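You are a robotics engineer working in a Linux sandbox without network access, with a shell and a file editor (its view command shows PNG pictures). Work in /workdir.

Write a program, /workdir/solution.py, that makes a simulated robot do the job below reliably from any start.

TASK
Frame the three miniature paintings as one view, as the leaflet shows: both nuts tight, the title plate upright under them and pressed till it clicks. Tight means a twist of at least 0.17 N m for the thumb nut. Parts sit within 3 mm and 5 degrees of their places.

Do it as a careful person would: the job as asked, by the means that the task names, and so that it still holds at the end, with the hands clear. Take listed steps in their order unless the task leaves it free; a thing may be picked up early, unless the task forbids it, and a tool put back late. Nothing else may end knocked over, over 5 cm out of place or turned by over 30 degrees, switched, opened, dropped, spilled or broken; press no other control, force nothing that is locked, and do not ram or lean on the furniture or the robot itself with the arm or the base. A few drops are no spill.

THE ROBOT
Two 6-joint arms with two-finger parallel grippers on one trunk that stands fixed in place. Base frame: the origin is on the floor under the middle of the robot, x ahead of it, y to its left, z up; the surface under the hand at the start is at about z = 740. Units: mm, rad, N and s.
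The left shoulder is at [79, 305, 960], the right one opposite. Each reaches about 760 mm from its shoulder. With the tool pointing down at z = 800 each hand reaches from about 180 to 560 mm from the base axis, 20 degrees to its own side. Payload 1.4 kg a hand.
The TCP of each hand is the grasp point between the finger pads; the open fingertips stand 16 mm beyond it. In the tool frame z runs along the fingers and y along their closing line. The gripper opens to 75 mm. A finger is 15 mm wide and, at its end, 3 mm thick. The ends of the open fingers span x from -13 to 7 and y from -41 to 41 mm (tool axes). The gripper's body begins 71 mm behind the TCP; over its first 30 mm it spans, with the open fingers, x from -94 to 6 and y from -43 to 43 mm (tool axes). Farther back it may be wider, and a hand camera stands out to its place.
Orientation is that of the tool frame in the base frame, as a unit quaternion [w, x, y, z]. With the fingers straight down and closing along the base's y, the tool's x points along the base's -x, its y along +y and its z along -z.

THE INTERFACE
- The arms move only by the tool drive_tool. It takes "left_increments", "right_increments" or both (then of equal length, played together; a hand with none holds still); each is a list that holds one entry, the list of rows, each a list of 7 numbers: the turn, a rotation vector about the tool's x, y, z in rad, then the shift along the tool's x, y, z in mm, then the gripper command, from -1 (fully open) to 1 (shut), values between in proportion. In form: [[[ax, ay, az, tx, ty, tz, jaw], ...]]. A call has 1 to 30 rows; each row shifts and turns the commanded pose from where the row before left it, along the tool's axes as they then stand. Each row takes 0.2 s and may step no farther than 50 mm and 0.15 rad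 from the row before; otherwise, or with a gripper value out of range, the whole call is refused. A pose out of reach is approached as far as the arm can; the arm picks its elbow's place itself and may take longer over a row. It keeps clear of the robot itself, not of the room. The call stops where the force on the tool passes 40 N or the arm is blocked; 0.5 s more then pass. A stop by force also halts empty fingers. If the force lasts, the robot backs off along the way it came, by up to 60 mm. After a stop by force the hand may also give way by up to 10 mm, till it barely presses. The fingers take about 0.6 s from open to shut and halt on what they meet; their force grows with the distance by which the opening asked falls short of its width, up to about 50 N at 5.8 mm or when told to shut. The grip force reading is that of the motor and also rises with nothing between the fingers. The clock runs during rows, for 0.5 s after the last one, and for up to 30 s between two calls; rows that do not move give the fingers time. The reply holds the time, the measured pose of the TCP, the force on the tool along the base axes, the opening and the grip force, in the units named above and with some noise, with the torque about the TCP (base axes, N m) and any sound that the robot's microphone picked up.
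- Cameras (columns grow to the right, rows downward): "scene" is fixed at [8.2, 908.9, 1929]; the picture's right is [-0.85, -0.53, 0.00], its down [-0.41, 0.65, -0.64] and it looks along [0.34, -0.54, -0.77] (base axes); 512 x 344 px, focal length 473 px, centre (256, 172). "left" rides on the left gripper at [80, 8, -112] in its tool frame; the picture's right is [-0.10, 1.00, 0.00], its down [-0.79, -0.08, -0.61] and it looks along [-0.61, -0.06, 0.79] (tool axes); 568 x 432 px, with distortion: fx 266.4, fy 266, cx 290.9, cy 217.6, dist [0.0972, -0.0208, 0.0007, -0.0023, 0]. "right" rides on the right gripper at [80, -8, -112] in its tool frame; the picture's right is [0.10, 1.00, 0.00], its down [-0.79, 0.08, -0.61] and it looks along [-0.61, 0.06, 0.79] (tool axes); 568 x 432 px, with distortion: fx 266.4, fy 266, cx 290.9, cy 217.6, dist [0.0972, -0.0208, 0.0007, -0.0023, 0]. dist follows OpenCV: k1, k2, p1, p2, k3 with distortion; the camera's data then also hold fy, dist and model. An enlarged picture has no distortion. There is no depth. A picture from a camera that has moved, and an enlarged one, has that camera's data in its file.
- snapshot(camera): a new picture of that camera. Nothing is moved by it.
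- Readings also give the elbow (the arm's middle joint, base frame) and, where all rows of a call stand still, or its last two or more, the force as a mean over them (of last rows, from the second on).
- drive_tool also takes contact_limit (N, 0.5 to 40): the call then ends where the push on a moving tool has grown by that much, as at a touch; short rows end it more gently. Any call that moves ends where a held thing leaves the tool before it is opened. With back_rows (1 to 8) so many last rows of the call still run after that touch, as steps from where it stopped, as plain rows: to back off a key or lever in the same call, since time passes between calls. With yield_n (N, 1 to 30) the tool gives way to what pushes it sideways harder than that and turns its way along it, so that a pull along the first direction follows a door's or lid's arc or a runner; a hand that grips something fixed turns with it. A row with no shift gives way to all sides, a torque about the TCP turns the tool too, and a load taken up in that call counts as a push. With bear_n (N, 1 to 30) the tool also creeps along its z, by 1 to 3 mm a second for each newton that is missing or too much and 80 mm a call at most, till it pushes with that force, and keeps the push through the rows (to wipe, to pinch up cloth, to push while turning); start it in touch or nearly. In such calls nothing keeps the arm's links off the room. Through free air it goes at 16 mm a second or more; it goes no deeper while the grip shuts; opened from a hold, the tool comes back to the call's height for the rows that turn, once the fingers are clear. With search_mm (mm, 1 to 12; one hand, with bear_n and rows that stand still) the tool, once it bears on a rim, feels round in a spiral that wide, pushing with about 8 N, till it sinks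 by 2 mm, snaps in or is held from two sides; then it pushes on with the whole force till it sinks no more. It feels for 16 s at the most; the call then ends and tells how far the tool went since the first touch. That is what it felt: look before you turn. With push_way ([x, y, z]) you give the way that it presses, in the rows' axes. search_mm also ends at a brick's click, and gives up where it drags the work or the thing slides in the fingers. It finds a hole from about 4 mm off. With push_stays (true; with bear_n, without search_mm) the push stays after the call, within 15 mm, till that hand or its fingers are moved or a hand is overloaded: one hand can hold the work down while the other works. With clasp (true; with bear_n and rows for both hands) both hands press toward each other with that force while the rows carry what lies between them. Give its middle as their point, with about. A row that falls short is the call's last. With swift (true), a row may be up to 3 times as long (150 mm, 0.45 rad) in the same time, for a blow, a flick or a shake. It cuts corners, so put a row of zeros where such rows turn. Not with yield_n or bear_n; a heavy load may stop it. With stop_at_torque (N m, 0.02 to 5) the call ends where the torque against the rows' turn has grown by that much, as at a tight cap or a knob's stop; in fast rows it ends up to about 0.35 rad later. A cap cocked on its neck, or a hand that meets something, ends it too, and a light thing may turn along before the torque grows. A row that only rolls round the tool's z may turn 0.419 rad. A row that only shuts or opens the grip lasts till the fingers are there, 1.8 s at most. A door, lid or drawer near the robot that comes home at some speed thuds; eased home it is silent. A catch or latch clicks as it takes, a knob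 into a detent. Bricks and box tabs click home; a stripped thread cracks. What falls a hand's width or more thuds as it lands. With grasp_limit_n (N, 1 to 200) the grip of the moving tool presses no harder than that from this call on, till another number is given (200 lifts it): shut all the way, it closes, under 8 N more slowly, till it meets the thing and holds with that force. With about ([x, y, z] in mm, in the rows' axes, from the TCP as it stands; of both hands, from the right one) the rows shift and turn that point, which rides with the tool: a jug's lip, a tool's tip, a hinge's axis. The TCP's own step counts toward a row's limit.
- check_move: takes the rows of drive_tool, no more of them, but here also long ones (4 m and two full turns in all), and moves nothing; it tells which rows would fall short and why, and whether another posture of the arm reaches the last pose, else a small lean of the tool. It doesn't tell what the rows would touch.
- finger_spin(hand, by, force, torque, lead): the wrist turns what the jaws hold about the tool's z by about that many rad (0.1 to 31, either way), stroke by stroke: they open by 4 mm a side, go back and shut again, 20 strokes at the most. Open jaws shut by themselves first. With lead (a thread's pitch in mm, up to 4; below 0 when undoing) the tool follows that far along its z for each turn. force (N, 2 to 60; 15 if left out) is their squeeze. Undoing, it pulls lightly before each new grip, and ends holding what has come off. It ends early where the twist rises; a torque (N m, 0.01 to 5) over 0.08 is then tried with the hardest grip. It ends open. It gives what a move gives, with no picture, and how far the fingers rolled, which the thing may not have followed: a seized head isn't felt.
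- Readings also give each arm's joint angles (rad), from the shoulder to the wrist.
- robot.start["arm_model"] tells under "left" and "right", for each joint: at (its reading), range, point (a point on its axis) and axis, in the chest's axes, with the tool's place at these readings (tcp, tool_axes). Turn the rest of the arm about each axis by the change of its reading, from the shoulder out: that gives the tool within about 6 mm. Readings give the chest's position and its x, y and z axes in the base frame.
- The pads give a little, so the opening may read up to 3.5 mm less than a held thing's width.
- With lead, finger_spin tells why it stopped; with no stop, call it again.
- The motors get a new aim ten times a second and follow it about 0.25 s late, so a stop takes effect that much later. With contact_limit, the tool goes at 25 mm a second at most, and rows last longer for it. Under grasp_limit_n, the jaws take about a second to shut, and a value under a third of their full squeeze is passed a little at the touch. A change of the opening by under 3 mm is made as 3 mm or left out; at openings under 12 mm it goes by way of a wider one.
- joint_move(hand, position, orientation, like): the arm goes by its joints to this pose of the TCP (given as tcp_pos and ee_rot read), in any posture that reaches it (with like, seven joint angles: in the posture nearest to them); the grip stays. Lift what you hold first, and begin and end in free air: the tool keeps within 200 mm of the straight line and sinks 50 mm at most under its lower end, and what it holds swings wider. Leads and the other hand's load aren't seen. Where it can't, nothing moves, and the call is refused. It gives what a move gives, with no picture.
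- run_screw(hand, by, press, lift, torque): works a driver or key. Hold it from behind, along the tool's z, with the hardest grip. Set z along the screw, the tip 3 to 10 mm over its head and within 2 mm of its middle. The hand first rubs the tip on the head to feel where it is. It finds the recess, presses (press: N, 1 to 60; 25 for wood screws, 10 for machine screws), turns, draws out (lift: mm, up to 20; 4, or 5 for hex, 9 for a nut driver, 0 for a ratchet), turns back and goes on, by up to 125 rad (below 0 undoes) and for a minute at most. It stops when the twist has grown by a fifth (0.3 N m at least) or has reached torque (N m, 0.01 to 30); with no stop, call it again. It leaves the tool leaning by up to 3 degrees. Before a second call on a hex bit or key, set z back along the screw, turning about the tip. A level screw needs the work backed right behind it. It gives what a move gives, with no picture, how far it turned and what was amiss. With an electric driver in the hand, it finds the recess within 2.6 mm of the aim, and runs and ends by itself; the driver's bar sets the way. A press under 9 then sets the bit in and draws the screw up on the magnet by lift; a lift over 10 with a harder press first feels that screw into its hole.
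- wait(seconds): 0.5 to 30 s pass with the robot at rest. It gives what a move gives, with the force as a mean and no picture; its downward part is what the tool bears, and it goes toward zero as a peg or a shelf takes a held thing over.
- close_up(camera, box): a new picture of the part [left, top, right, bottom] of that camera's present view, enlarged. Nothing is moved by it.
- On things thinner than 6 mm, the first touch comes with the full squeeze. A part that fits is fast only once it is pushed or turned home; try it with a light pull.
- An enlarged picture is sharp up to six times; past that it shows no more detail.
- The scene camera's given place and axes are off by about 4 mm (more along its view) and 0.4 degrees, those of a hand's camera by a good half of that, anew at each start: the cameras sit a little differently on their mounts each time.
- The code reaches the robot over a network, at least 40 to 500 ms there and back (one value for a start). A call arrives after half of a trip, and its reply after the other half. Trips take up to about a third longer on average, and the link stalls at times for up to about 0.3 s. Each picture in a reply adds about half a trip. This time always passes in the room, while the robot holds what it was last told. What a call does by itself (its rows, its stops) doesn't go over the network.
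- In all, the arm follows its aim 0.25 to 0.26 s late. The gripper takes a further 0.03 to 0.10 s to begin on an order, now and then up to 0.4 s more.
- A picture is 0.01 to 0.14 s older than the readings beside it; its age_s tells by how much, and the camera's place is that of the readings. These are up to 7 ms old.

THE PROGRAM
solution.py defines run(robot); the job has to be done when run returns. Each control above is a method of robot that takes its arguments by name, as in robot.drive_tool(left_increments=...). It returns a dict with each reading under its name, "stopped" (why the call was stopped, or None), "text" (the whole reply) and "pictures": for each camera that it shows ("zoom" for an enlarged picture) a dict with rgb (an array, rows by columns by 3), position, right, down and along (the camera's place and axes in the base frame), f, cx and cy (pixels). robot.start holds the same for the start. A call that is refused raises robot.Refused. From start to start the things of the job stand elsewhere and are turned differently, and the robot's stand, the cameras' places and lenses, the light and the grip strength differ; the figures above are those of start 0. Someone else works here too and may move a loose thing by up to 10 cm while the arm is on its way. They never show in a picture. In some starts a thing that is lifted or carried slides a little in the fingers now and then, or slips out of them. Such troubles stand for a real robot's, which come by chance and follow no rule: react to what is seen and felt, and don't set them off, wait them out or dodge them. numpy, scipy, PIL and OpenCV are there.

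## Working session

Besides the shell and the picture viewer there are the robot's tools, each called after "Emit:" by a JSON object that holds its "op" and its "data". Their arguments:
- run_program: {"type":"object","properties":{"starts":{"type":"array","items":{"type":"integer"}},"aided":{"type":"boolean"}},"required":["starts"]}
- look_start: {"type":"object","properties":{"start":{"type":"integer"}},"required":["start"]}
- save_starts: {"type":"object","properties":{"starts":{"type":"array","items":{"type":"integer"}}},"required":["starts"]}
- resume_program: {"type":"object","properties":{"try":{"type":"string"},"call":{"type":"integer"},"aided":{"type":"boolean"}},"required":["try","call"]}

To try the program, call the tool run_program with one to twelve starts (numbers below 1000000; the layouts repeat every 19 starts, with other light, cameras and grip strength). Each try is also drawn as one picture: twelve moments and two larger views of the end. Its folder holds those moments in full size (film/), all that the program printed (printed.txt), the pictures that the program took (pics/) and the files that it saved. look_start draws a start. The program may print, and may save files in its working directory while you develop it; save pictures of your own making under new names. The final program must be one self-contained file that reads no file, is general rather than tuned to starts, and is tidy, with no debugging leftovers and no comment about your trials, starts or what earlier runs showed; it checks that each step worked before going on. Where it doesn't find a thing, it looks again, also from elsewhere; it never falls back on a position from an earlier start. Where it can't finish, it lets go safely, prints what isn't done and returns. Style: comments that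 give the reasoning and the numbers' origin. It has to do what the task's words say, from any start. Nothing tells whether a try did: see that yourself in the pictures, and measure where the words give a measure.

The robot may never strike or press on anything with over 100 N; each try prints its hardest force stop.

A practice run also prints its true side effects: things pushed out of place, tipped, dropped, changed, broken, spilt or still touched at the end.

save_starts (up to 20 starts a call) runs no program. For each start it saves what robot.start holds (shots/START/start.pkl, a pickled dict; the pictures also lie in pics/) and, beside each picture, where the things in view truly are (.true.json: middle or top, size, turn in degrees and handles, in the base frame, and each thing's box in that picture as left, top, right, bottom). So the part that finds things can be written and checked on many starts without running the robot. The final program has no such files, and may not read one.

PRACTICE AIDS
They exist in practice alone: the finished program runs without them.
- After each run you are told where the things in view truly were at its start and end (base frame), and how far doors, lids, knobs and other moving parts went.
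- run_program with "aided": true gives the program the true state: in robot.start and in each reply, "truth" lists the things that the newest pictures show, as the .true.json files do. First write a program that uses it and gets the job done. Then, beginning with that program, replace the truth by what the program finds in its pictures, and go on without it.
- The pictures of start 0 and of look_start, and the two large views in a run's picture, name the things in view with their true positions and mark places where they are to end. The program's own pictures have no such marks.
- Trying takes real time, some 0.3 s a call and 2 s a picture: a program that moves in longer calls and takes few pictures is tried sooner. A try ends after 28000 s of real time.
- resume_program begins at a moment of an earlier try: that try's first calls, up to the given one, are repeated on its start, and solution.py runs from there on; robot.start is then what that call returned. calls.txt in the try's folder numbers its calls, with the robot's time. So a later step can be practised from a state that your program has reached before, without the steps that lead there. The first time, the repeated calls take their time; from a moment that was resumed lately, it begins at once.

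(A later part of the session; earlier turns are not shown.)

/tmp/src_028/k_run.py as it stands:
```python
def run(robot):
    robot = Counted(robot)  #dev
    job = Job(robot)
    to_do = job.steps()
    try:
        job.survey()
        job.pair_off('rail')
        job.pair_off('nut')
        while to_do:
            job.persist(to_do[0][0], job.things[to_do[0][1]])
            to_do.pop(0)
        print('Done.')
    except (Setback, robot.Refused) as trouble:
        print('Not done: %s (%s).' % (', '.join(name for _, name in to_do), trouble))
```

```bash
cd /workdir; cat src/j_job.py
```

```text
# ---------------------------------------------------------------------------------------------
# The job.

CARRY = STUD_TOP + 14  # the height of a load's underside on its way: over the studs, and no more
IN_HAND = np.array([3, 3, 0.8, 0.02, 0.03, 0.12])  # how far a load may be off in the pads' plane, across it, and in turn
# The twist to be read on a tight nut: 0.17 N m is asked, friction reads as 0.1, and the reading scatters by 0.06.
TIGHT = 0.4


class Job(Bench):

    # ----- moving a thing over the table

    def approach(self, arm, thing, grasp, opening):
        """Hovers over a thing and takes its pose anew. False if it does not lie as was thought."""
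        lowest = apply(thing.pose @ grasp, hand_points(opening)[0])[:, 2].min()
        height = apply(thing.pose, thing.shape.corners)[:, 2].max() + 22 - lowest
        thing.failures.append((arm, thing.pose @ grasp))  # until the hand has got there
        self.travel(arm, arm.within_reach(shift(z=height) @ thing.pose @ grasp), opening)
        fit, view = self.look(arm, thing, 9)
        fresh, thing.just_found = thing.just_found, False
        if fit.score > 0.2 or not fresh:  # else this is a poor place to look from
            thing.failures.pop()
        # Not all of a long rail is in view, so one that has been moved at all may have been moved far.
        moved = thing.grip is LONG_GRIP and length(((fit.pose - thing.pose) @ grasp @ PAD)[:2, 3]) > 5
        if fit.score <= (0.2 if fresh else 0.3) or (moved and not fresh):
            self.seek(thing, thing.pose[:3, 3])
            return False
        inverted = uprightness([view], thing, fit.pose) < -0.1
        thing.pose = fit.pose @ HALF_TURN if inverted else fit.pose
        return not inverted

    def drag(self, thing, move):
        arm, way = move.arm, (move.to - thing.pose)[:3, 3]
        say('DRAG', thing.name, arm.name, '%.1f' % move.cost, way)  #dev
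        if not self.approach(arm, thing, move.grasp, 0):
            return
        hook = thing.pose @ move.grasp
        arm.arrive(shift(z=14) @ hook, (2, 4), tries=3)
        # The arm gives 6 mm to the newton out there. A shallow hook needs 3 N to hold, a deep one less.
        depth = apply(thing.pose, thing.shape.high)[2] - apply(hook, hand_points(0)[0])[:, 2].min()
        hook = shift(z=-np.clip(26 - 1.5 * depth, 10, 22)) @ hook
        arm.glide(hook, shift(*(way + 8 * unit(way))) @ hook, speed=8)
        arm.glide(shift(z=70) @ arm.target, speed=25)
        self.seek(thing, thing.pose[:3, 3] + way)

    @staticmethod
    def holds(arm):
        """The pads give, so the opening reads up to 3.5 mm less than the width.
        A rail is 2 mm narrower on its side, and 8 mm wider over its corners."""
        return arm.load is not None and arm.jaw < 1 and -6 < arm.opening - arm.load[0].grip.width < 8

    def check_hold(self, arm):
        if not self.holds(arm):
            raise Setback('the %s slipped out' % arm.load[0].name)

    def pick(self, thing, move):
        """Takes a thing up. False if it does not lie as was thought."""
        arm = move.arm
        if not self.approach(arm, thing, move.grasp, thing.grip.open):
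            return False
        pose = shift(z=-0.7 * min(thing.misses, 3)) @ thing.pose @ move.grasp
        square = squared(thing, move.grasp)
        arm.arrive(shift(*thing.shape.high[2] * way_up(thing.pose @ square)) @ pose, (1.8, 2), tries=3)
        arm.glide(pose, speed=6)
        aside, up = arm.miss(pose, [PAD[:3, 3]])
        height = 1.0 if thing.grip in PLATE_GRIPS else 1.6  # the plate is but 4 mm thick
        if abs(up[0]) > height or aside > 3:
            arm.arrive(pose, (2.5, height))
        arm.grip(0, grasp_limit_n=200)
        # The fingers centre the thing and square it; along and up, it sits as the hand came to rest.
        off = apply(inv(thing.pose) @ arm.pose @ PAD, (0, 0, 0)) - apply(move.grasp @ PAD, (0, 0, 0))
        slanted = shift(*(off - square[:3, 1] * (off @ square[:3, 1]))) @ move.grasp
        arm.taken = squared(thing, slanted), slanted
        arm.load = thing, arm.taken[0]
        say('gripped', thing.name, arm.opening, off)  #dev
        if not self.holds(arm):
            arm.load = None
            thing.misses += 1
            thing.failures.append((arm, pose))
            if thing.misses % 2 == 0:  # it may not lie as it seems; the plate may have been knocked off its rest
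                if thing.shape is PLATE_ON_REST and thing.misses > 2:
                    thing.shape, self.rest = PLATE, thing.pose
                thing.pose, thing.last_seen = None, thing.pose[:3, 3]
            raise Setback('the fingers missed the %s' % thing.name)
        thing.misses = 0
        if thing.shape is PLATE_ON_REST:
            thing.shape, self.rest = PLATE, thing.pose
        under = apply(thing.pose, thing.shape.points)[:, 2].min()
        arm.glide(shift(z=25) @ pose, arm.within_reach(shift(z=max(CARRY - under, 30)) @ pose), speed=20)
        self.check_hold(arm)
        self.inspect(arm)
        return True

    def carry(self, arm, pose):
        thing, grasp = arm.load
        thing.failures.append((arm, pose @ grasp))  # until the hand has got there
        self.travel(arm, arm.within_reach(pose @ grasp))
        thing.failures.pop()
        self.check_hold(arm)

    def release(self, arm, rise):
        thing, grasp = arm.load
        thing.pose, arm.load = arm.pose @ inv(grasp), None
        if abs(arm.pose[2, 1]) > 0.5:  # the hand lies on its side, and draws its lower finger out from under the thing
            arm.grip(arm.opening + 8)
            arm.glide(shift(*30 * way_up(arm.pose)) @ arm.pose, speed=5)
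        else:
            arm.grip(thing.grip.open)
        arm.glide(shift(z=20) @ arm.pose, arm.within_reach(shift(z=rise) @ arm.pose), speed=15)

    def set_down(self, arm, pose):
        """Sets the load on the table. One that is left to fall over has to be looked at anew."""
        thing, grasp = arm.load
        self.carry(arm, shift(z=45) @ pose)
        arm.arrive(shift(z=10) @ pose @ grasp, (3, 3), tries=2)
        arm.glide(shift(z=-4) @ pose @ grasp, speed=5)
        arm.relax()
        self.check_hold(arm)
        self.release(arm, 45)
        thing.last_seen = thing.pose[:3, 3]
        steady = abs(tilt(pose) - thing.grip.lays[0] * DEG) < DEG
        thing.pose = shift(z=pose[2, 3] - thing.pose[2, 3]) @ level_frame(thing.pose) @ inv(level_frame(pose)) @ pose if steady else None

    def set_aside(self, arm):
        """Lays the load on the table, where it can be looked at and taken anew."""
        thing, grasp = arm.load
        thing.pose = arm.pose @ inv(grasp)
        move = plan(self.arms, thing, self.obstacles(thing), arm)
        if move.arm is None:
            raise Setback('no room to lay the %s down' % thing.name)
        self.set_down(arm, move.to)

    def options(self, thing, *without):
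        """The best move by gripping a thing, the best by dragging it, and the lesser of their costs."""
        bodies = self.obstacles(thing, *without)
        move = plan(self.arms, thing, bodies)
        # Drawing the plate near would take its rest along, so that is the last resort.
        awkward = move.taking > (1e9 if thing.grip is PLATE_GRIP else 3.5) and abs(thing.pose[2, 3]) + tilt(thing.pose) < 1e-6
        pull = plan_drag(self.arms, thing, bodies) if awkward else Move()
        return move, pull, min(move.taking, pull.cost)

    def make_room(self, thing, effort):
        """Moves a loose part away, if without it a thing would be much easier to get. True if there is one."""
        points = apply(thing.pose[None], skin(thing.shape))
        for other in self.things.values():
            loose = other is not thing and other.pose is not None and not other.placed and other.shape is not PLATE_ON_REST
            if loose and clearance(points, 30, [(other.shape, other.pose)], table=False)[0] < 30:
                other.pose = levelled(other.pose)
                move = plan(self.arms, other, self.obstacles(other))
                say('ROOM', other.name, '%.1f' % effort, '%.1f' % move.taking, '%.1f' % self.options(thing, other)[2])  #dev
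                if move.taking < effort and self.options(thing, other)[2] < effort - 2:
                    if self.pick(other, move):
                        self.set_aside(move.arm)
                    return True
        return False

    def bring(self, arm, goal):
        """Carries the load over its place. Returns the pose in which to put it in, as it lies in the fingers."""
        thing, grasp = arm.load
        if thing.shape is not NUT:
            cost, goals = endings(arm, thing, grasp[None], self.obstacles(thing))
            goal = goals[0] if np.isfinite(cost[0]) else goal
        if arm.room(goal @ grasp) < 0 and thing.grip is not PLATE_GRIP:
            raise Setback('the %s lies badly in the fingers' % thing.name)
        sag = 25 if thing.grip is LONG_GRIP else 14  # the arm comes to rest low, and a long rail's far end lower still
        self.carry(arm, shift(z=max(thing.grip.entry + sag, CARRY - 12 - goal[2, 3])) @ goal)
        return goal

    def fetch(self, thing):
        """Gets a thing into a hand that can put it in, over its place. Returns the arm and the pose to put it in."""
        for arm in filter(self.holds, self.arms):  # left from a setback
            held = arm.load[0]
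            if held.grip is PLATE_GRIP:  # it would topple if it were set down
                return arm, self.bring(arm, thing.goal)
            self.set_aside(arm)
            self.seek(held, held.last_seen)
        for _ in range(12):
            if thing.pose is None:
                self.seek(thing, thing.last_seen)
            thing.pose = levelled(thing.pose)
            move, pull, effort = self.options(thing)
            say('PLAN', thing.name, move.arm and (move.arm.name, move.final, '%.1f' % move.cost, pp(move.grasp), pp(move.to)))  #dev
            if effort > 5 and self.make_room(thing, effort):
                continue
            if move.arm is None and pull.arm is None:
                move = plan(self.arms, thing, self.obstacles(thing), wedged=True)
                say('WEDGED', move.arm and (move.arm.name, '%.1f' % move.cost, pp(thing.pose @ move.grasp), pp(move.to)))  #dev
            if pull.cost < move.taking:
                self.drag(thing, pull)
            elif move.arm is None:
                around, thing.pose = thing.pose[:3, 3], None
                thing.last_seen = around
                raise Setback('the %s cannot be gripped where it lies' % thing.name)
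            elif self.pick(thing, move):
                if move.final:
                    return move.arm, self.bring(move.arm, move.to)
                self.set_down(move.arm, move.to)
        raise Setback('the %s could not be brought within reach' % thing.name)

    # ----- seeing where the load is

    def sight(self, arm):
        """A picture whose camera is placed by the frame as far as it is built."""
        view, placed = arm.snapshot(), [t for t in self.things.values() if t.placed]
        if arm.load:
            arm.load[0].pose = arm.pose @ inv(arm.load[1])
        frame = Shape(BOARD.solids + [Solid(apply(t.pose, s.points), s.paint) for t in placed for s in t.shape.solids])
        fits = [refine([view], frame, HERE, [2.5] * 3 + [0.01] * 3, self.bodies(*placed)[1:], arm.pose, reaches=reaches, gap=5)
                for reaches in ((9, 6, 4, 3), (4, 3))]
        # The arm's model is good to a few mm, so a fit that is far from it has taken one edge for another.
        moved = [length(((fit.pose - HERE) @ arm.pose)[:3, 3]) for fit in fits]
        fit, moved = max(zip(fits, moved), key=lambda v: v[0].support * np.exp(-(v[1] / 12) ** 2))
        show_fit(fit, 'board')  #dev
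        say('board %.2f %d' % (fit.score, fit.support), pp(inv(arm.pose) @ fit.pose @ arm.pose), [int(f.support) for f in fits])  #dev
        if fit.score > 0.3 and fit.support > 25 and moved < 7:
            arm.learn(view, fit, arm.pose)
            view.pose = inv(fit.pose) @ view.pose
        view.tool = view.pose @ inv(arm.camera_in_tool())
        return view

    def inspect(self, arm):
        """Sees how the load lies in the fingers: as it was taken, or else as it has slid since."""
        thing, grasp = arm.load
        spots = apply(inv(grasp), skin(thing.shape))
        spots = spots[length(spots) < 100]
        view = arm.close_up(apply(arm.pose, np.vstack([spots + 6, spots - 6])))
        tool, others, small = arm.pose, self.bodies(thing), thing.grip in SMALL
        pivot = tool @ PAD @ turn(0, np.pi / 2)
        # A small part shows too little to tell its tilt, but the pads have squared it.
        # Held by its ends, the plate shows only parallel edges, which tell even less.
        spin = 0.02 if thing.grip is END_GRIP else 0.3
        guesses = [(arm.taken[0], 4, IN_HAND * ([1, 1, 0.5, 0.3, 0.3, spin] if small else 1))]
        canted = abs(arm.taken[0] - arm.taken[1])[:3, :3].max() > 0.05
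        guesses += [(arm.taken[1], 4, 3 * IN_HAND)] * int(canted) + [(grasp, 4, 3 * IN_HAND), (grasp, 14, 3 * IN_HAND)]
        fit, chosen = Fit(None), 0
        for k, (guess, slack, spread) in enumerate(guesses):
            other = fit_near(view, thing.shape, tool @ inv(guess), others, slack, spread, pivot)
            if other.support > (1.25 if small else 1.1) * fit.support:
                fit, chosen = other, k
            if fit.score > 0.7 and k >= canted:
                break
        show_fit(fit, 'held ' + thing.name)  #dev
        say('held %.2f %d' % (fit.score, fit.support), chosen, fit.pose is not None and pp(arm.taken[0] @ inv(tool) @ fit.pose))  #dev
        if fit.score < 0.2:
            raise Setback('the %s was not seen in the fingers' % thing.name)
        if thing.grip in PLATE_GRIPS and chosen == 0 and tilt(fit.pose) < 0.4:  # its distance is better known than seen
            seen, known = (apply(T, 20 * UP) for T in (fit.pose, tool @ inv(arm.taken[0])))
            fit.pose = slid(fit.pose, view.pose[:3, 3], seen, (known - seen)[2])
        arm.load = thing, inv(fit.pose) @ tool

    def measure(self, arm, goal):
        """Returns the pose, as the arm reckons it, at which the tool would have the load at its goal."""
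        self.check_hold(arm)
        self.inspect(arm)
        view = self.sight(arm)
        say('to goal', pp(inv(goal) @ view.tool @ inv(arm.load[1])))  #dev
        return arm.pose @ inv(view.tool) @ goal @ arm.load[1]

    def gauge(self, arm, goal):
        """Stands the plate on the rail, beside its holes. Its height is then known, and with that how deep
        it lies in the fingers; the camera looks aslant, so an error in that is one sideways, too."""
        plate = arm.load[0]
        stand = shift(7 * np.sign(arm.base[0, 3]), 0, plate.grip.entry) @ goal
        tool = self.measure(arm, stand)
        arm.arrive(shift(z=6) @ tool, (2, 3), tries=2)
        arm.glide(shift(z=-3) @ tool, speed=3)
< truncated lines 268-317 >
...) @ seat, 2.5, sway=4 if reached > entry - 4 else 8)
                reached = arm.height(seat)
                say('swayed', apply(arm.pose, PAD[:3, 3]) - apply(seat, PAD[:3, 3]), force(arm))  #dev
            if reached > before - 3:
                return reached
        arm.push(seat, 3)
        return arm.height(seat)

    def lower(self, arm, goal):
        """Lowers the load onto its guides and down to its seat. Returns the height that is left."""
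        thing = arm.load[0]
        entry, each = thing.grip.entry, 3 if thing.grip in SMALL else 1
        # A long rail that is held tipped binds on its dowels; it slides home once it is let go.
        enough = entry - 7 if thing.grip is LONG_GRIP and tilt(goal) > 5 * DEG else min(entry / 2, 5)
        stale = True
        for attempt in range(4 * each):
            if stale or attempt % each == 0:
                if thing.grip in PLATE_GRIPS:
                    self.gauge(arm, goal)
                seat = self.line_up(arm, goal)
            # The place may have been seen wrong, so further tries are spread round it.
            aim = shift(*turn(2, GOLDEN_ANGLE * attempt)[:3, 0] * min(0.9 * attempt ** 0.5, 3)) @ seat
            if attempt:
                arm.arrive(shift(z=entry + 3) @ aim, (1, 1.8), self.guides(arm), 2)
            felt = self.sink(arm, aim)
            arm.relax()
            self.check_hold(arm)
            stale = felt < enough + 2
            say('felt %.1f' % felt, attempt, truth_on_board(thing))  #dev
            if stale:
                seen = self.measure(arm, goal)
                aside, ends = arm.miss(seen, self.guides(arm))
                say('heights %.1f' % arm.height(seen), ends, truth_on_board(thing))  #dev
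                # It may also have slid down beside its guides. A picture alone may be 3 mm off, and at times more.
                left = (felt + arm.height(seen)) / 2
                if left + max(aside - 3, 0) / 2 < enough and np.ptp(ends) < 15:
                    return left
            arm.glide(shift(z=entry + 6) @ aim, speed=8)
        thing.failures.append((arm, seat))
        raise Setback('the %s would not go on' % thing.name)

    def seated(self, arm, thing, rise=0.0):
        """Looks whether a thing that was let go lies in its place: that must explain the pictures about as well
        as any pose near it. If not, it is given the pose that does, or none."""
        goal, grip, views = shift(z=rise) @ thing.goal, thing.grip, []
        ends = np.array([(x, 0, 0) for x in grip.guides], float)
        for look in range(2):
            thing.pose, thing.last_seen = goal, goal[:3, 3]
            views.append(self.sight(arm))
            others, spin = self.bodies(thing), 1 / max(grip.guides[-1], 30)
            flat = refine(views, thing.shape, goal, [1.5, 1.5, 0.3, 0.003, 0.003, spin], others, reaches=(8, 5, 3))
            loose = [4, 4, 8, 0.1, 0.1, 4 * spin]
            starts = [flat.pose, shift(z=grip.entry) @ goal, fit_near(views[-1], thing.shape, goal, others, 10, loose).pose]
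            starts += [goal @ shift(z=grip.entry / 2) @ turn(1, k * grip.entry * spin / 2) for k in (-1, 1)]
            free = max((refine(views, thing.shape, goal, loose, others, start=s, reaches=(8, 5, 3)) for s in starts),
                       key=lambda f: f.support)
            share = flat.support / max(free.support, 1e-9)
            off, free_off = (length(apply(fit.pose, ends) - apply(goal, ends)).max() for fit in (flat, free))
            show_fit(flat, 'seated ' + thing.name)  #dev
            say('SEATED', thing.name, '%.2f %d share %.2f off %.1f' % (flat.score, flat.support, share, off), pp(inv(goal) @ flat.pose), pp(inv(goal) @ free.pose), truth_on_board(thing))  #dev
            # One picture cannot tell a thing that is too high from one that is too near, and a long rail fills two.
            if look or (share > 0.9 and flat.score > 0.45 and off < grip.play - 0.6 and grip is not LONG_GRIP):
                break
            points = apply(goal, skin(thing.shape))
            far = length(points - arm.pose[:3, 3])
            pose = vantage(arm, points[far >= np.median(far)] if grip is LONG_GRIP else points, self.obstacles(), unlike=views)
            if pose is None:
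                break
            self.travel(arm, pose, 75)
        say('upright', uprightness(views, thing, flat.pose))  #dev
        if uprightness(views, thing, flat.pose) < -0.25:
            thing.pose = None
            return False
        if (share > 0.8 or free_off < 3.5) and flat.score > 0.25 and off < grip.play:
            return True
        thing.pose = shift(z=max(goal[2, 3] - free.pose[2, 3], 0)) @ free.pose if free.score > 0.3 else None
        return False

    def dropped_in(self, thing):
        """Looks whether a thing that was lost over its place lies there."""
        if thing.pose is not None or length((thing.last_seen - thing.goal[:3, 3])[:2]) > 30:
            return False
        arm, around = self.nearest_arm(thing.goal[:3, 3]), thing.last_seen
        pose = vantage(arm, apply(thing.goal, skin(thing.shape)), self.obstacles())
        if pose is not None:
            self.travel(arm, pose, 75)
            if self.seated(arm, thing):
                return True
        thing.pose, thing.last_seen = None, around
        return False

    def put_in(self, thing):
        if not self.dropped_in(thing):
            arm, goal = self.fetch(thing)
            self.lower(arm, goal)
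            self.release(arm, 40)
            if not self.seated(arm, thing):
                thing.pose = None
                raise Setback('the %s does not lie right' % thing.name)
        thing.placed = True

    # ----- the nuts

    @staticmethod
    def twist_on(arm):
        """The clockwise twist on the hand (N m): the mean of the reading and of the roll joint's wind-up."""
        wound = (arm.q - inverse(inv(arm.foot) @ arm.aim)[0])[5] * STIFFNESS[5]
        return (arm.reply[arm.name + '_moment'][2] + wound) / 2

    def tighten(self, arm, axis, grasp, angle, limit):
        """Turns on in steps of 3 degrees, each some 0.05 N m. Returns the greatest twist."""
        arm.grip(0, grasp_limit_n=200)
        twists = [0.0]
        for angle in np.arange(angle + 3 * DEG, limit, 3 * DEG)[:12]:
            arm.steer(axis @ turn(2, -angle) @ grasp)
            twists.append(self.twist_on(arm))
            if twists[-1] > TIGHT or (len(twists) > 4 and twists[-1] < TIGHT / 2):
                break
        say('tighten', np.array(twists), arm.opening)  #dev
        return max(twists)

    def stroke(self, arm, nut, axis, grasp, span):
        """Turns the nut in the fingers clockwise. True once it is tight."""
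        angles = np.linspace(0, span, int(span / 0.25) + 2)[1:]
        stopped = arm.steer(axis @ turn(2, -angles) @ grasp, swift=True, stop_at_torque=0.12)
        angle = wrap(-heading(inv(axis) @ arm.pose @ inv(grasp)) - span / 2) + span / 2
        say('stroke %.0f %.2f' % (angle / DEG, self.twist_on(arm)), arm.opening, stopped, nut_truth())  #dev
        if not 20 < arm.opening < 27:
            raise Setback('the fingers came off the %s' % nut.name)
        nut.turned += angle
        return (stopped or self.twist_on(arm) > TIGHT / 2) and self.tighten(arm, axis, grasp, angle, span + 4 * DEG) > TIGHT

    def run_down(self, arm, nut):
        """Screws a nut on its stud down, stroke by stroke, until it is tight."""
        _, grasp, start, span = strokes(arm, nut, self.obstacles(nut))[0]
        over, first = shift(z=22), start @ grasp
        for _ in range(int(2 * np.pi * (THREAD / PITCH + 4) / span) + 3):
            # The hand goes back above the nut: it wanders by 5 mm on the way, and could catch on the rail.
            arm.grip(nut.grip.open)
            angle = wrap(-heading(inv(start) @ arm.pose @ inv(grasp)) - span / 2) + span / 2
            back = over @ start @ turn(2, -np.linspace(angle, 0, int(abs(angle) / 0.33) + 2)) @ grasp
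            arm.steer(np.concatenate([back[:1], back, shift(z=np.array([22, 14, 8, 4, 0])) @ first]), swift=True)
            aside, up = arm.miss(first, [PAD[:3, 3]])
            say('back', apply(arm.pose, PAD[:3, 3]) - apply(first, PAD[:3, 3]))  #dev
            if aside > 2.5 or abs(up[0]) > 2.5:
                arm.arrive(first, (2, 2))
            arm.grip(0, grasp_limit_n=35)
            if self.stroke(arm, nut, shift(z=-2) @ start, grasp, span):
                return
        raise Setback('the %s does not get tight' % nut.name)

    def start_thread(self, nut):
        """Sets a nut on its stud and gives it a first turn before letting go. Returns the arm."""
        arm, goal = self.fetch(nut)
        if self.lower(arm, goal) < -3.7:  # half way between where the thread stops it and where the rail does
            raise Setback('the %s slid past its thread, so it is upside down' % nut.name)
        span = min(strokes(arm, nut, self.obstacles(nut)), key=lambda way: abs(way[1][2, 0] - arm.taken[0][2, 0]))[3]
        arm.grip(0, grasp_limit_n=35)
        nut.pose, nut.turned, arm.load = nut.goal, 0.0, None
        self.stroke(arm, nut, shift(z=-5) @ goal, inv(goal) @ arm.pose, span)
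        return arm

    def return_to(self, nut):
        """Goes back to a nut that was set on its stud. Returns the arm.
        Lifting one that is on would lift the board, so it is taken anew only if it is seen elsewhere."""
        arm = min(self.arms, key=lambda a: (strokes(a, nut, self.obstacles(nut)) + [[np.inf]])[0][0])
        _, grasp, start, _ = strokes(arm, nut, self.obstacles(nut))[0]
        over = arm.within_reach(shift(z=35) @ start @ grasp)
        self.travel(arm, over, nut.grip.open)
        if not self.seated(arm, nut, max(THREAD - PITCH * nut.turned / (2 * np.pi), 0)):
            if nut.pose is None:
                self.seek(nut, nut.last_seen)
            if length((nut.pose - nut.goal)[:2, 3]) > 8:
                nut.turned = None
                return self.start_thread(nut)
        nut.pose = nut.goal
        self.travel(arm, over, nut.grip.open)
        return arm

    def screw_on(self, nut):
        arm = self.start_thread(nut) if nut.turned is None else self.return_to(nut)
        self.run_down(arm, nut)
        say('turns', nut.turned / 2 / np.pi, nut_truth())  #dev
        arm.relax()
        arm.grip(nut.grip.open)
        arm.glide(shift(z=20) @ arm.pose, arm.within_reach(shift(z=40) @ arm.pose), speed=15)
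        if not self.seated(arm, nut):
            raise Setback('the %s does not lie right' % nut.name)
        nut.placed = True

    # ----- the plate

    def press(self, plate):
        """Presses the plate home with the shut fingertips, harder each time, till it is heard to snap."""
        plate.grip = PLATE_GRIP
        G, cost = grasps(plate, True)
        tips = np.array([(x, 0, 16) for x in FINGER[0][1:3]])
        ends = apply(G, tips)
        # A leaning hand touches with one corner of its tips; that goes on the plate's middle,
        # which stands 1.3 mm proud until it has snapped.
        share = np.clip(0.5 + (ends[:, 0, 2] - ends[:, 1, 2]) / 3, 0, 1)[:, None]
        points = tips[0] + share * (tips[1] - tips[0])
        tools = plate.goal @ shift(*(21.3 * UP - ends[:, 0] - share * (ends[:, 1] - ends[:, 0])).T) @ G
        costs = np.array([cost + ease(arm, tools, 0, self.obstacles(plate)) + plate.grudge(arm, tools) for arm in self.arms])
        side, k = np.unravel_index(costs.argmin(), costs.shape)
        arm, tool, point = self.arms[side], tools[k], points[k]
        plate.failures.append((arm, tool))  # a second try is made in another way
        self.travel(arm, arm.within_reach(shift(z=25) @ tool), 0)
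        self.sight(arm)
        arm.arrive(shift(z=5) @ tool, (1.2, 2), [point])
        arm.glide(shift(z=-3) @ tool, speed=3)
        heard = False
        for force_n in 5, 10, 14, 18, 22, 26, 30:
            aside, up = arm.miss(tool, [point])
            # If it stands this high under a light push, its pins are not in their holes.
            if aside > 5 or (force_n == 10 and up[0] > 2.5) or arm.push(shift(z=up[0]) @ tool, force_n, point):
                break
            say('press', force_n, apply(arm.pose, point) - apply(tool, point), force(arm), truth_of('title'))  #dev
            if heard:  # that was one more, in case only one pin had gone home
                break
            heard = arm.heard_snap
        arm.relax()
        arm.glide(shift(z=20) @ arm.pose, arm.within_reach(shift(z=45) @ arm.pose), speed=15)
        arm.grip(plate.grip.open + 20)
        return arm

    def fit_plate(self, plate):
        if not plate.placed:
            for arm in self.arms:
                arm.heard_snap = False
            self.put_in(plate)
        arm = self.press(plate)
        if not any(a.heard_snap for a in self.arms):
            plate.placed = self.seated(arm, plate)
            plate.pose = plate.goal if plate.placed else None
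            raise Setback('the plate did not click in')

    # ----- the whole

    def recover(self):
        """Takes the hands up from what they touch. A load that is still held stays in the fingers."""
        for arm in self.arms:
            if not arm.parked:
                arm.relax()
                if arm.load and not self.holds(arm):
                    (thing, grasp), arm.load = arm.load, None
                    thing.pose, thing.last_seen = None, (arm.pose @ inv(grasp))[:3, 3]
                if not arm.load:
                    arm.grip(min(arm.opening + 12, 75))
                arm.glide(arm.within_reach(shift(z=max(CARRY + 25 - arm.pose[2, 3], 5)) @ arm.pose))

    def persist(self, step, *things):
        """Does a step, with new tries after a setback. Returns what stood in its way at last, or None."""
        for _ in range(7):
            try:
                if self.trouble:
                    self.recover()
                self.trouble = None
                return step(*things)
            except Exception as setback:  # a refused call, or a fit that breaks down on an odd picture, is one too
                say('SETBACK', setback, '' if isinstance(setback, Setback) else __import__('traceback').format_exc())  #dev
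                save_state(self, 'setback')  #dev
                print('Setback: %s.' % setback)
                self.trouble = setback
                self.setbacks += 1
        return self.trouble

    def withdraw(self):
        """Lays down whatever is still held, and takes both hands away."""
        for arm in filter(self.holds, self.arms):
            self.set_aside(arm)
        for arm in self.arms:
            self.park(arm)

    def steps(self):
        """The leaflet's steps, in its order."""
        names = 'yellow painting', 'blue painting', 'green painting', 'plain rail', 'marked rail', 'left rail', 'right rail'
        return [(self.put_in, name) for name in names] + [(self.screw_on, 'left nut'), (self.screw_on, 'right nut'), (self.fit_plate, 'plate')]
```

```bash
cd /workdir; sed -n 262,320p src/j_job.py; cat src/k_run.py; sed -n 580,600p src/j_job.py
```

```text
        it lies in the fingers; the camera looks aslant, so an error in that is one sideways, too."""
        plate = arm.load[0]
        stand = shift(7 * np.sign(arm.base[0, 3]), 0, plate.grip.entry) @ goal
        tool = self.measure(arm, stand)
        arm.arrive(shift(z=6) @ tool, (2, 3), tries=2)
        arm.glide(shift(z=-3) @ tool, speed=3)
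        arm.push(shift(z=arm.height(tool)) @ tool, 2)
        self.check_hold(arm)
        self.inspect(arm)
        view = self.sight(arm)
        seen = view.tool @ inv(arm.load[1])
        rise = np.clip((apply(stand, 10 * UP) - apply(seen, 10 * UP))[2], -4, 4)
        grasp = inv(slid(seen, view.pose[:3, 3], apply(seen, 20 * UP), rise)) @ view.tool
        arm.load, arm.taken = (plate, grasp), (grasp, grasp)
        below = 16 - apply(grasp, np.concatenate(finger_hulls(arm.opening)[:2]))[:, 2].min()
        say('gauge', '%.1f below %.1f' % (rise, below), pp(inv(stand) @ seen), truth_of('title'))  #dev
        arm.relax()
        if below > 3:  # the fingertips would meet the rail before the pins are half in
            self.release(arm, 40)
            raise Setback('the plate lay too deep in the fingers')
        arm.glide(shift(z=10) @ tool, speed=8)

    # ----- putting a thing in its place

    @staticmethod
    def guides(arm):
        """The points of the load that meet its guides, in the tool's frame."""
        return apply(inv(arm.load[1]), [(x, 0, 0) for x in arm.load[0].grip.guides])

    def line_up(self, arm, goal):
        """Brings the load to just over what guides it. Returns the tool's pose for the seat."""
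        grip = arm.load[0].grip
        over, near = shift(z=grip.entry + 3), 1.3 if grip is PAINTING_GRIP else 0.9
        for look in range(4):
            seat = self.measure(arm, goal)
            aside, up = arm.miss(over @ seat, self.guides(arm))
            if look and aside < near + 0.25 * look and abs(up).max() < 3:
                break
            arm.arrive(over @ seat, (near, 1.8), self.guides(arm), 3)
        if arm.miss(over @ seat, self.guides(arm))[0] > 8:
            arm.load[0].failures.append((arm, seat))
            raise Setback('the %s cannot be brought over its place' % arm.load[0].name)
        return seat

    @staticmethod
    def sink(arm, seat):
        """Lets the load down in steps, feeling for the way where it sticks. Returns the height that is left."""
        entry = arm.load[0].grip.entry
        reached = entry + 3
        while reached > 2.5:
            before, level = reached, max(reached - 9, 0)
            arm.glide(shift(z=level) @ seat, speed=3)
            reached = arm.height(seat)
            say('level %.1f' % level, apply(arm.pose, PAD[:3, 3]) - apply(seat, PAD[:3, 3]), force(arm))  #dev
            if reached > level + 2:  # once on its guides it cannot stray, so it is swayed harder
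                arm.push(shift(z=reached - 1) @ seat, 2.5, sway=4 if reached > entry - 4 else 8)
                reached = arm.height(seat)
                say('swayed', apply(arm.pose, PAD[:3, 3]) - apply(seat, PAD[:3, 3]), force(arm))  #dev
            if reached > before - 3:
def run(robot):
    robot = Counted(robot)  #dev
    job = Job(robot)
    to_do = job.steps()
    trouble = job.persist(job.survey)
    while to_do and not trouble:
        step, name = to_do[0]
        trouble = job.persist(step, job.things[name])
        to_do = to_do if trouble else to_do[1:]
    if job.persist(job.withdraw):
        print('The hands could not be taken clear.')
    print('Not done: %s (%s).' % (', '.join(name for _, name in to_do), trouble) if to_do else 'Done.')
                self.trouble = setback
                self.setbacks += 1
        return self.trouble

    def withdraw(self):
        """Lays down whatever is still held, and takes both hands away."""
        for arm in filter(self.holds, self.arms):
            self.set_aside(arm)
        for arm in self.arms:
            self.park(arm)

    def steps(self):
        """The leaflet's steps, in its order."""
        names = 'yellow painting', 'blue painting', 'green painting', 'plain rail', 'marked rail', 'left rail', 'right rail'
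        return [(self.put_in, name) for name in names] + [(self.screw_on, 'left nut'), (self.screw_on, 'right nut'), (self.fit_plate, 'plate')]
```

```bash
cd /workdir; cat src/i_bench.py
```

```text
# ---------------------------------------------------------------------------------------------
# The bench: what is known of it, how the arms get about on it and how they look at it.

class Setback(Exception):
    """A step did not come out as meant; it may be tried again."""


# Survey poses, from an arm's foot: bearing (degrees, outward), distance, height, lean (degrees).
# At that height the hand passes over the parts, and at that distance it stays short of the leaflet.
PARK = (55, 240, 20, -5)
SURVEY = [(40, 420, 0, 22), (8, 420, 0, 22), (-25, 420, 0, 22), (-55, 400, 0, 15), (-50, 250, 20, -5), (0, 250, 20, -5)]
SECOND_SURVEY = [(60, 400, 0, 15), (25, 340, 20, 25), (-10, 440, 0, 30), (-40, 440, 0, 30), (-70, 340, 20, 15), (-25, 280, 20, 5)]


class Bench:
    def __init__(self, robot):
        self.arms = [Arm(robot, name) for name in ('left', 'right')]
        self.things = all_things()
        self.leaflet = self.rest = None  # their poses; the rest counts on its own once the plate is off it
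        self.setbacks, self.trouble = 0, None  # how many there were, and the last one until it is put right

    def bodies(self, *but):
        """All that is known to stand or lie on the table, but for these things."""
        fixed = [(shape, T) for shape, T in ((BOARD, HERE), (LEAFLET, self.leaflet), (REST, self.rest)) if T is not None]
        return fixed + [(t.shape, t.pose) for t in self.things.values() if t.pose is not None and t not in but]

    def obstacles(self, *but):
        arm = self.arms[0]
        return self.bodies(*but) + [(SHELF, arm.base @ inv(arm.foot))]

    # ----- getting about

    @staticmethod
    def station(arm, bearing, distance, height, lean):
        return arm.base @ turn(2, bearing * DEG * arm.outward) @ shift(distance, 0, height) @ turn(1, -lean * DEG) @ DOWN

    def park(self, arm):
        if not arm.parked:
            self.go(arm, self.station(arm, *PARK))
            arm.parked = True

    def go(self, arm, goal, jaw=None):
        arm.jaw = arm.jaw if jaw is None else jaw
        bodies = self.obstacles(*(arm.load or ())[:1])
        # The plate is too flat to be got out of those gaps again, so it is carried round the frame's front.
        path = route(arm, goal, bodies, [(WELL, HERE)]) if arm.load and arm.load[0].grip in PLATE_GRIPS else None
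        path = route(arm, goal, bodies) if path is None else path
        if path is None:
            raise Setback('no free way for the %s arm' % arm.name)
        arm.bias = np.zeros(6)
        trouble = arm.follow(path, 32 if arm.load else 46, rest=1)
        if trouble:
            raise Setback('the %s arm was stopped: %s' % (arm.name, trouble))

    def travel(self, arm, goal, jaw=None):
        """One arm works at a time; the other waits out of its way."""
        self.park(self.arms[arm is self.arms[0]])
        self.go(arm, goal, jaw)

    # ----- the first look round

    def sweep(self, arm, stations):
        """Pictures from these stations. After each setback they lie a little elsewhere, and so does the glare."""
        views = []
        for bearing, *rest in stations:
            self.travel(arm, self.station(arm, bearing + 8 * np.sin(GOLDEN_ANGLE * self.setbacks), *rest), 75)
            views.append(arm.snapshot())
        return views

    def sight_board(self, arm, view, wide):
        """Fits the board in a view and lets the arm's model learn from it."""
        tool, others = arm.tool_at(arm.place(view).q), self.bodies()[1:]
        zoom = view.f / arm.lens.f
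        starts = search(view, BOARD, HERE, planar(24, 3, np.arange(-6, 7, 2) * DEG), blur=3 * zoom) if wide else [HERE]
        reaches = np.geomspace(20 * zoom, 3, 5).round()
        fit = max((refine([view], BOARD, HERE, [15] * 3 + [0.07] * 3, others, tool, start, reaches) for start in starts),
                  key=lambda f: f.support, default=Fit(HERE))
        show_fit(fit, 'board')  #dev
        say('sight', '%.2f %d' % (fit.score, fit.support), pp(fit.pose))  #dev
        if fit.score > 0.35 and fit.support > 40:
            arm.learn(view, fit, tool)

    def find_board(self, arm, views):
        """Sets the arm's frame by the board."""
        table, stand, errors = TableMap([arm.place(v) for v in views], (50, 0), (550, 300), 8), arm.stand, arm.errors.copy()
        for score, T in table.match(table.share('card', 'wood'), table.share('table'), (342, 170), np.arange(-24, 25, 4) * DEG, 3):
            arm.stand, arm.errors, arm.sightings = inv(T) @ stand, errors.copy(), []
            for view in best_views([arm.place(v) for v in views], BOARD, HERE, 5):
                self.sight_board(arm, view, len(arm.sightings) < 2)
            say('board %.2f' % score, len(arm.sightings), pp(arm.foot @ inv(arm.base)))  #dev
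            if len(arm.sightings) >= 2 and np.sort(arm.misfit)[1] < 5:
                return True
        arm.stand, arm.errors, arm.sightings = stand, errors, []
        return False

    def board_views(self, arm):
        """Close views of the board. With the hand rolled far both ways, they tell the wrist's errors apart."""
        near_end = np.clip(arm.base[0, 3] / 2, -90, 90)
        points = np.stack(grid(near_end + np.arange(-90, 91, 30), np.arange(-80, 81, 40), [BOARD_TOP]), -1)
        for rolls in (-70, -90), (-20, 0, 20), (70, 90):
            pose = vantage(arm, points, self.obstacles(), rolls)
            if pose is not None:
                self.travel(arm, arm.within_reach(shift(z=max((90 if arm.sightings else 120) - pose[2, 3], 0)) @ pose))
                yield arm.close_up(points, 1.5)

    def survey(self):
        """Finds the board with each hand's camera, then the leaflet, then the parts."""
        views, self.things, self.leaflet = {}, all_things(), None
        for arm in self.arms:
            arm.forget()
        for arm in self.arms:
            views[arm] = self.sweep(arm, SURVEY)
            arm.table_green = np.median([table_chroma(view)[0] for view in views[arm]])
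            if not arm.fit_fingers(arm.close_up(apply(arm.pose, np.concatenate(finger_hulls(75)[::3])), masked=False)):
                arm.fit_fingers(arm.view(views[arm][1].picture, masked=False))
            self.park(arm)
        found = [arm for arm in self.arms if self.find_board(arm, views[arm])]
        for arm in self.arms:
            if not found:
                views[arm] += self.sweep(arm, SECOND_SURVEY)
                found = [arm] * self.find_board(arm, views[arm])
        if not found:
            raise Setback('the board was not found')
        for arm in self.arms:
            if arm not in found:
                arm.stand = found[0].base @ inv(found[0].foot) @ arm.foot
        self.leaflet = find_leaflet([arm.place(v) for arm in found for v in views[arm]])
        if self.leaflet is None:
            raise Setback('the leaflet was not found')
        for arm in self.arms[::-1]:
            for view in self.board_views(arm):
                views[arm].append(view)
                if arm in found:
                    self.sight_board(arm, view, True)
            if arm not in found and not self.find_board(arm, views[arm]):
                raise Setback('the %s camera did not find the board' % arm.name)
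            say('misfit', arm.misfit)  #dev
        views = [arm.place(v) for arm in self.arms for v in views[arm]]
        self.leaflet = refine(views, LEAFLET, self.leaflet, [6, 6, 0.3, 0.003, 0.003, 0.02], gap=12).pose
        if self.find_parts(views) < 0.45:
            self.find_parts(views + [view for arm in self.arms for view in self.sweep(arm, SECOND_SURVEY)])
        for kind in 'rail', 'nut':  # of two like parts, the one lying more to the left goes to the left
            left, right = self.things['left ' + kind], self.things['right ' + kind]
            if left.pose is not None and right.pose is not None and left.pose[0, 3] > right.pose[0, 3]:
                left.pose, right.pose = right.pose, left.pose

    # ----- finding the parts

    def find_parts(self, views):
        """Looks for all parts in a map made from these views. Returns the lowest of their scores."""
        for view in views:
            view.hide([apply(inv(view.arm.place(view).pose) @ self.leaflet, LEAFLET.solids[0].points)], 2)
        table, scores, things = TableMap(views), [], list(self.things.values())
        for thing in things:
            thing.pose = None
        # In the sun the yellow painting and the plate's rest look alike, so the surer of the two chooses first.
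        things[2:4] = sorted(things[2:4], key=lambda thing: -locate(thing, views, table, self.bodies()).score)
        for thing in things:
            fit = locate(thing, views, table, self.bodies())
            scores.append(fit.score)
            say('find', thing.name, '%.2f' % fit.score, fit.pose is not None and pp(fit.pose))  #dev
            if fit.score > 0.35:
                # Lettering cannot be read from afar; until it is, the plate is taken to face the robot.
                up = fit.pose[0, 0] if thing.grip is PLATE_GRIP else uprightness(views, thing, fit.pose)
                thing.pose = fit.pose @ HALF_TURN if up < 0 else fit.pose
        self.sort_long_rails(things, views)
        return min(scores)

    def sort_long_rails(self, sought, views):
        """The long rails differ by the label alone, so one may have been taken for the other."""
        rails = plain, marked = self.things['plain rail'], self.things['marked rail']
        fresh = [rail in sought and rail.pose is not None for rail in rails]
        contrast = [label_contrast(views, rail.pose) if new else np.nan for rail, new in zip(rails, fresh)]
        say('labels', np.array(contrast))  #dev
        if np.isfinite(contrast).all():
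            if contrast[0] > contrast[1]:
                plain.pose, marked.pose = marked.pose, plain.pose
        elif not plain.placed and (contrast[0] > 0.33 or contrast[1] < 0.17):
            plain.pose, marked.pose = marked.pose if fresh[1] else None, plain.pose if fresh[0] else None

    def nearest_arm(self, place):
        return min(self.arms, key=lambda arm: length(arm.base[:2, 3] - place[:2]))

    def look_round(self, around):
        """Pictures of a place, one by one, then sets of pictures of the whole table."""
        arm, last = self.nearest_arm(around), []
        points = np.stack(grid(*[c + np.arange(-120, 121, 40) for c in around[:2]], [10]), -1)
        for rolls in (0, -45, 45), (-90, -45), (45, 90):
            pose = vantage(arm, points, self.obstacles(), rolls, last)
            if pose is not None:
                self.travel(arm, pose, 75)
                last = [arm.snapshot()]
                yield last, (330, 330)
        for stations, arm in itertools.product((SURVEY, SECOND_SURVEY), (arm, self.arms[arm is self.arms[0]])):
            yield self.sweep(arm, stations), np.add((720, 470), abs(around[:2]))

    def examine(self, thing, T, eye):
        """Looks closely, from two sides, at what an eye saw at T. Returns the thing's fit there, and the views."""
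        arm, others, views = self.nearest_arm(T[:3, 3]), self.bodies(thing), []
        pose = laid(thing.shape, shift(z=12) @ T @ shift(*-thing.shape.centre), others, eye)
        points = np.concatenate([apply(shift(*d) @ pose, skin(thing.shape)) for d in 16 * np.vstack([np.eye(3), -np.eye(3)[:2]])])
        for _ in range(2):
            tool = vantage(arm, points, self.obstacles(thing) + [(thing.shape, shift(z=15) @ pose)], unlike=views)
            if tool is not None:
                self.travel(arm, tool, 75)
                views.append(arm.close_up(points))
        note_examine(thing, views, T, eye, others)  #dev
        fit = how_it_lies(thing, views, T, eye, others)
        show_lie(thing, fit)  #dev
        return fit, views

    def seek(self, thing, around):
        """Looks for a thing that is not where it was thought, and sees how it lies."""
        thing.pose, thing.last_seen, thing.just_found = None, around, True
        if thing.grip in PLATE_GRIPS:  # from near by, its brass shows better than its pale rest
            thing.grip, thing.size, thing.colours = END_GRIP if thing.shape is PLATE else PLATE_GRIP, (48, 14), ('brass',)
        best, witnesses, tried = Fit(None), [], []
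        for number, (views, reach) in enumerate(self.look_round(around)):
            # A find counts by its colours and by its edges, each 0.7 if all is well. In poor light neither is.
            good, enough = 0.5, max(0.5 - 0.04 * number, 0.3)
            for score, T in likely_places(thing, views, self.bodies(), around, reach)[:3]:
                say('likely %.2f' % score, pp(T))  #dev
                promising = best.score < good and np.sqrt(0.7 * score) > max(enough, 1.2 * best.score)
                if promising and all(length((T - other)[:2, 3]) > 15 for other in tried):
                    tried.append(T)
                    eye = min((view.pose[:3, 3] for view in views), key=lambda eye: length(eye - T[:3, 3]))
                    fit, close = self.examine(thing, T, eye)
                    fit.score = np.sqrt(fit.score * score)
                    if fit.score > best.score:
                        best, witnesses = fit, close
            if best.score >= enough:
                thing.pose = best.pose
                if tilt(thing.pose) < 0.4:
                    self.sort_long_rails([thing], witnesses)
                if thing.pose is not None:
                    return
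                best = Fit(None)
        raise Setback('the %s was not found' % thing.name)

    def look(self, arm, thing, slack):
        """Fits a thing, which should be near the fingers, in a close picture."""
        spots = apply(thing.pose, skin(thing.shape))
        spots = spots[length(spots - apply(arm.pose, (0, 0, 30))) < 130]
        if not len(spots):
            return Fit(thing.pose), None
        view = arm.close_up(np.concatenate([spots + d for d in np.vstack([np.eye(3)[:2], -np.eye(3)[:2]]) * (slack + 2)]))
        fit = fit_near(view, thing.shape, thing.pose, self.bodies(thing), slack, [8, 8, 3, 0.01, 0.01, 0.15], level_frame(thing.pose))
        if fit.outlines:
            # One picture tells little of distance: bright rims blur, which puts things 0.8 mm too low on
            # average and 3 mm in harsh light. So most of a small difference in height is not believed.
            middle = fit.outlines[0].points.mean(0)
            off = apply(fit.pose, middle)[2] - apply(thing.pose, middle)[2] + 0.8
            fit.pose = slid(fit.pose, view.pose[:3, 3], apply(fit.pose, middle), 0.8 - np.clip(0.7 * off, -2.5, 2.5))
        show_fit(fit, thing.name)  #dev
        say('look', thing.name, '%.2f %d' % (fit.score, fit.support), pp(inv(thing.pose) @ fit.pose))  #dev
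        return fit, view
```

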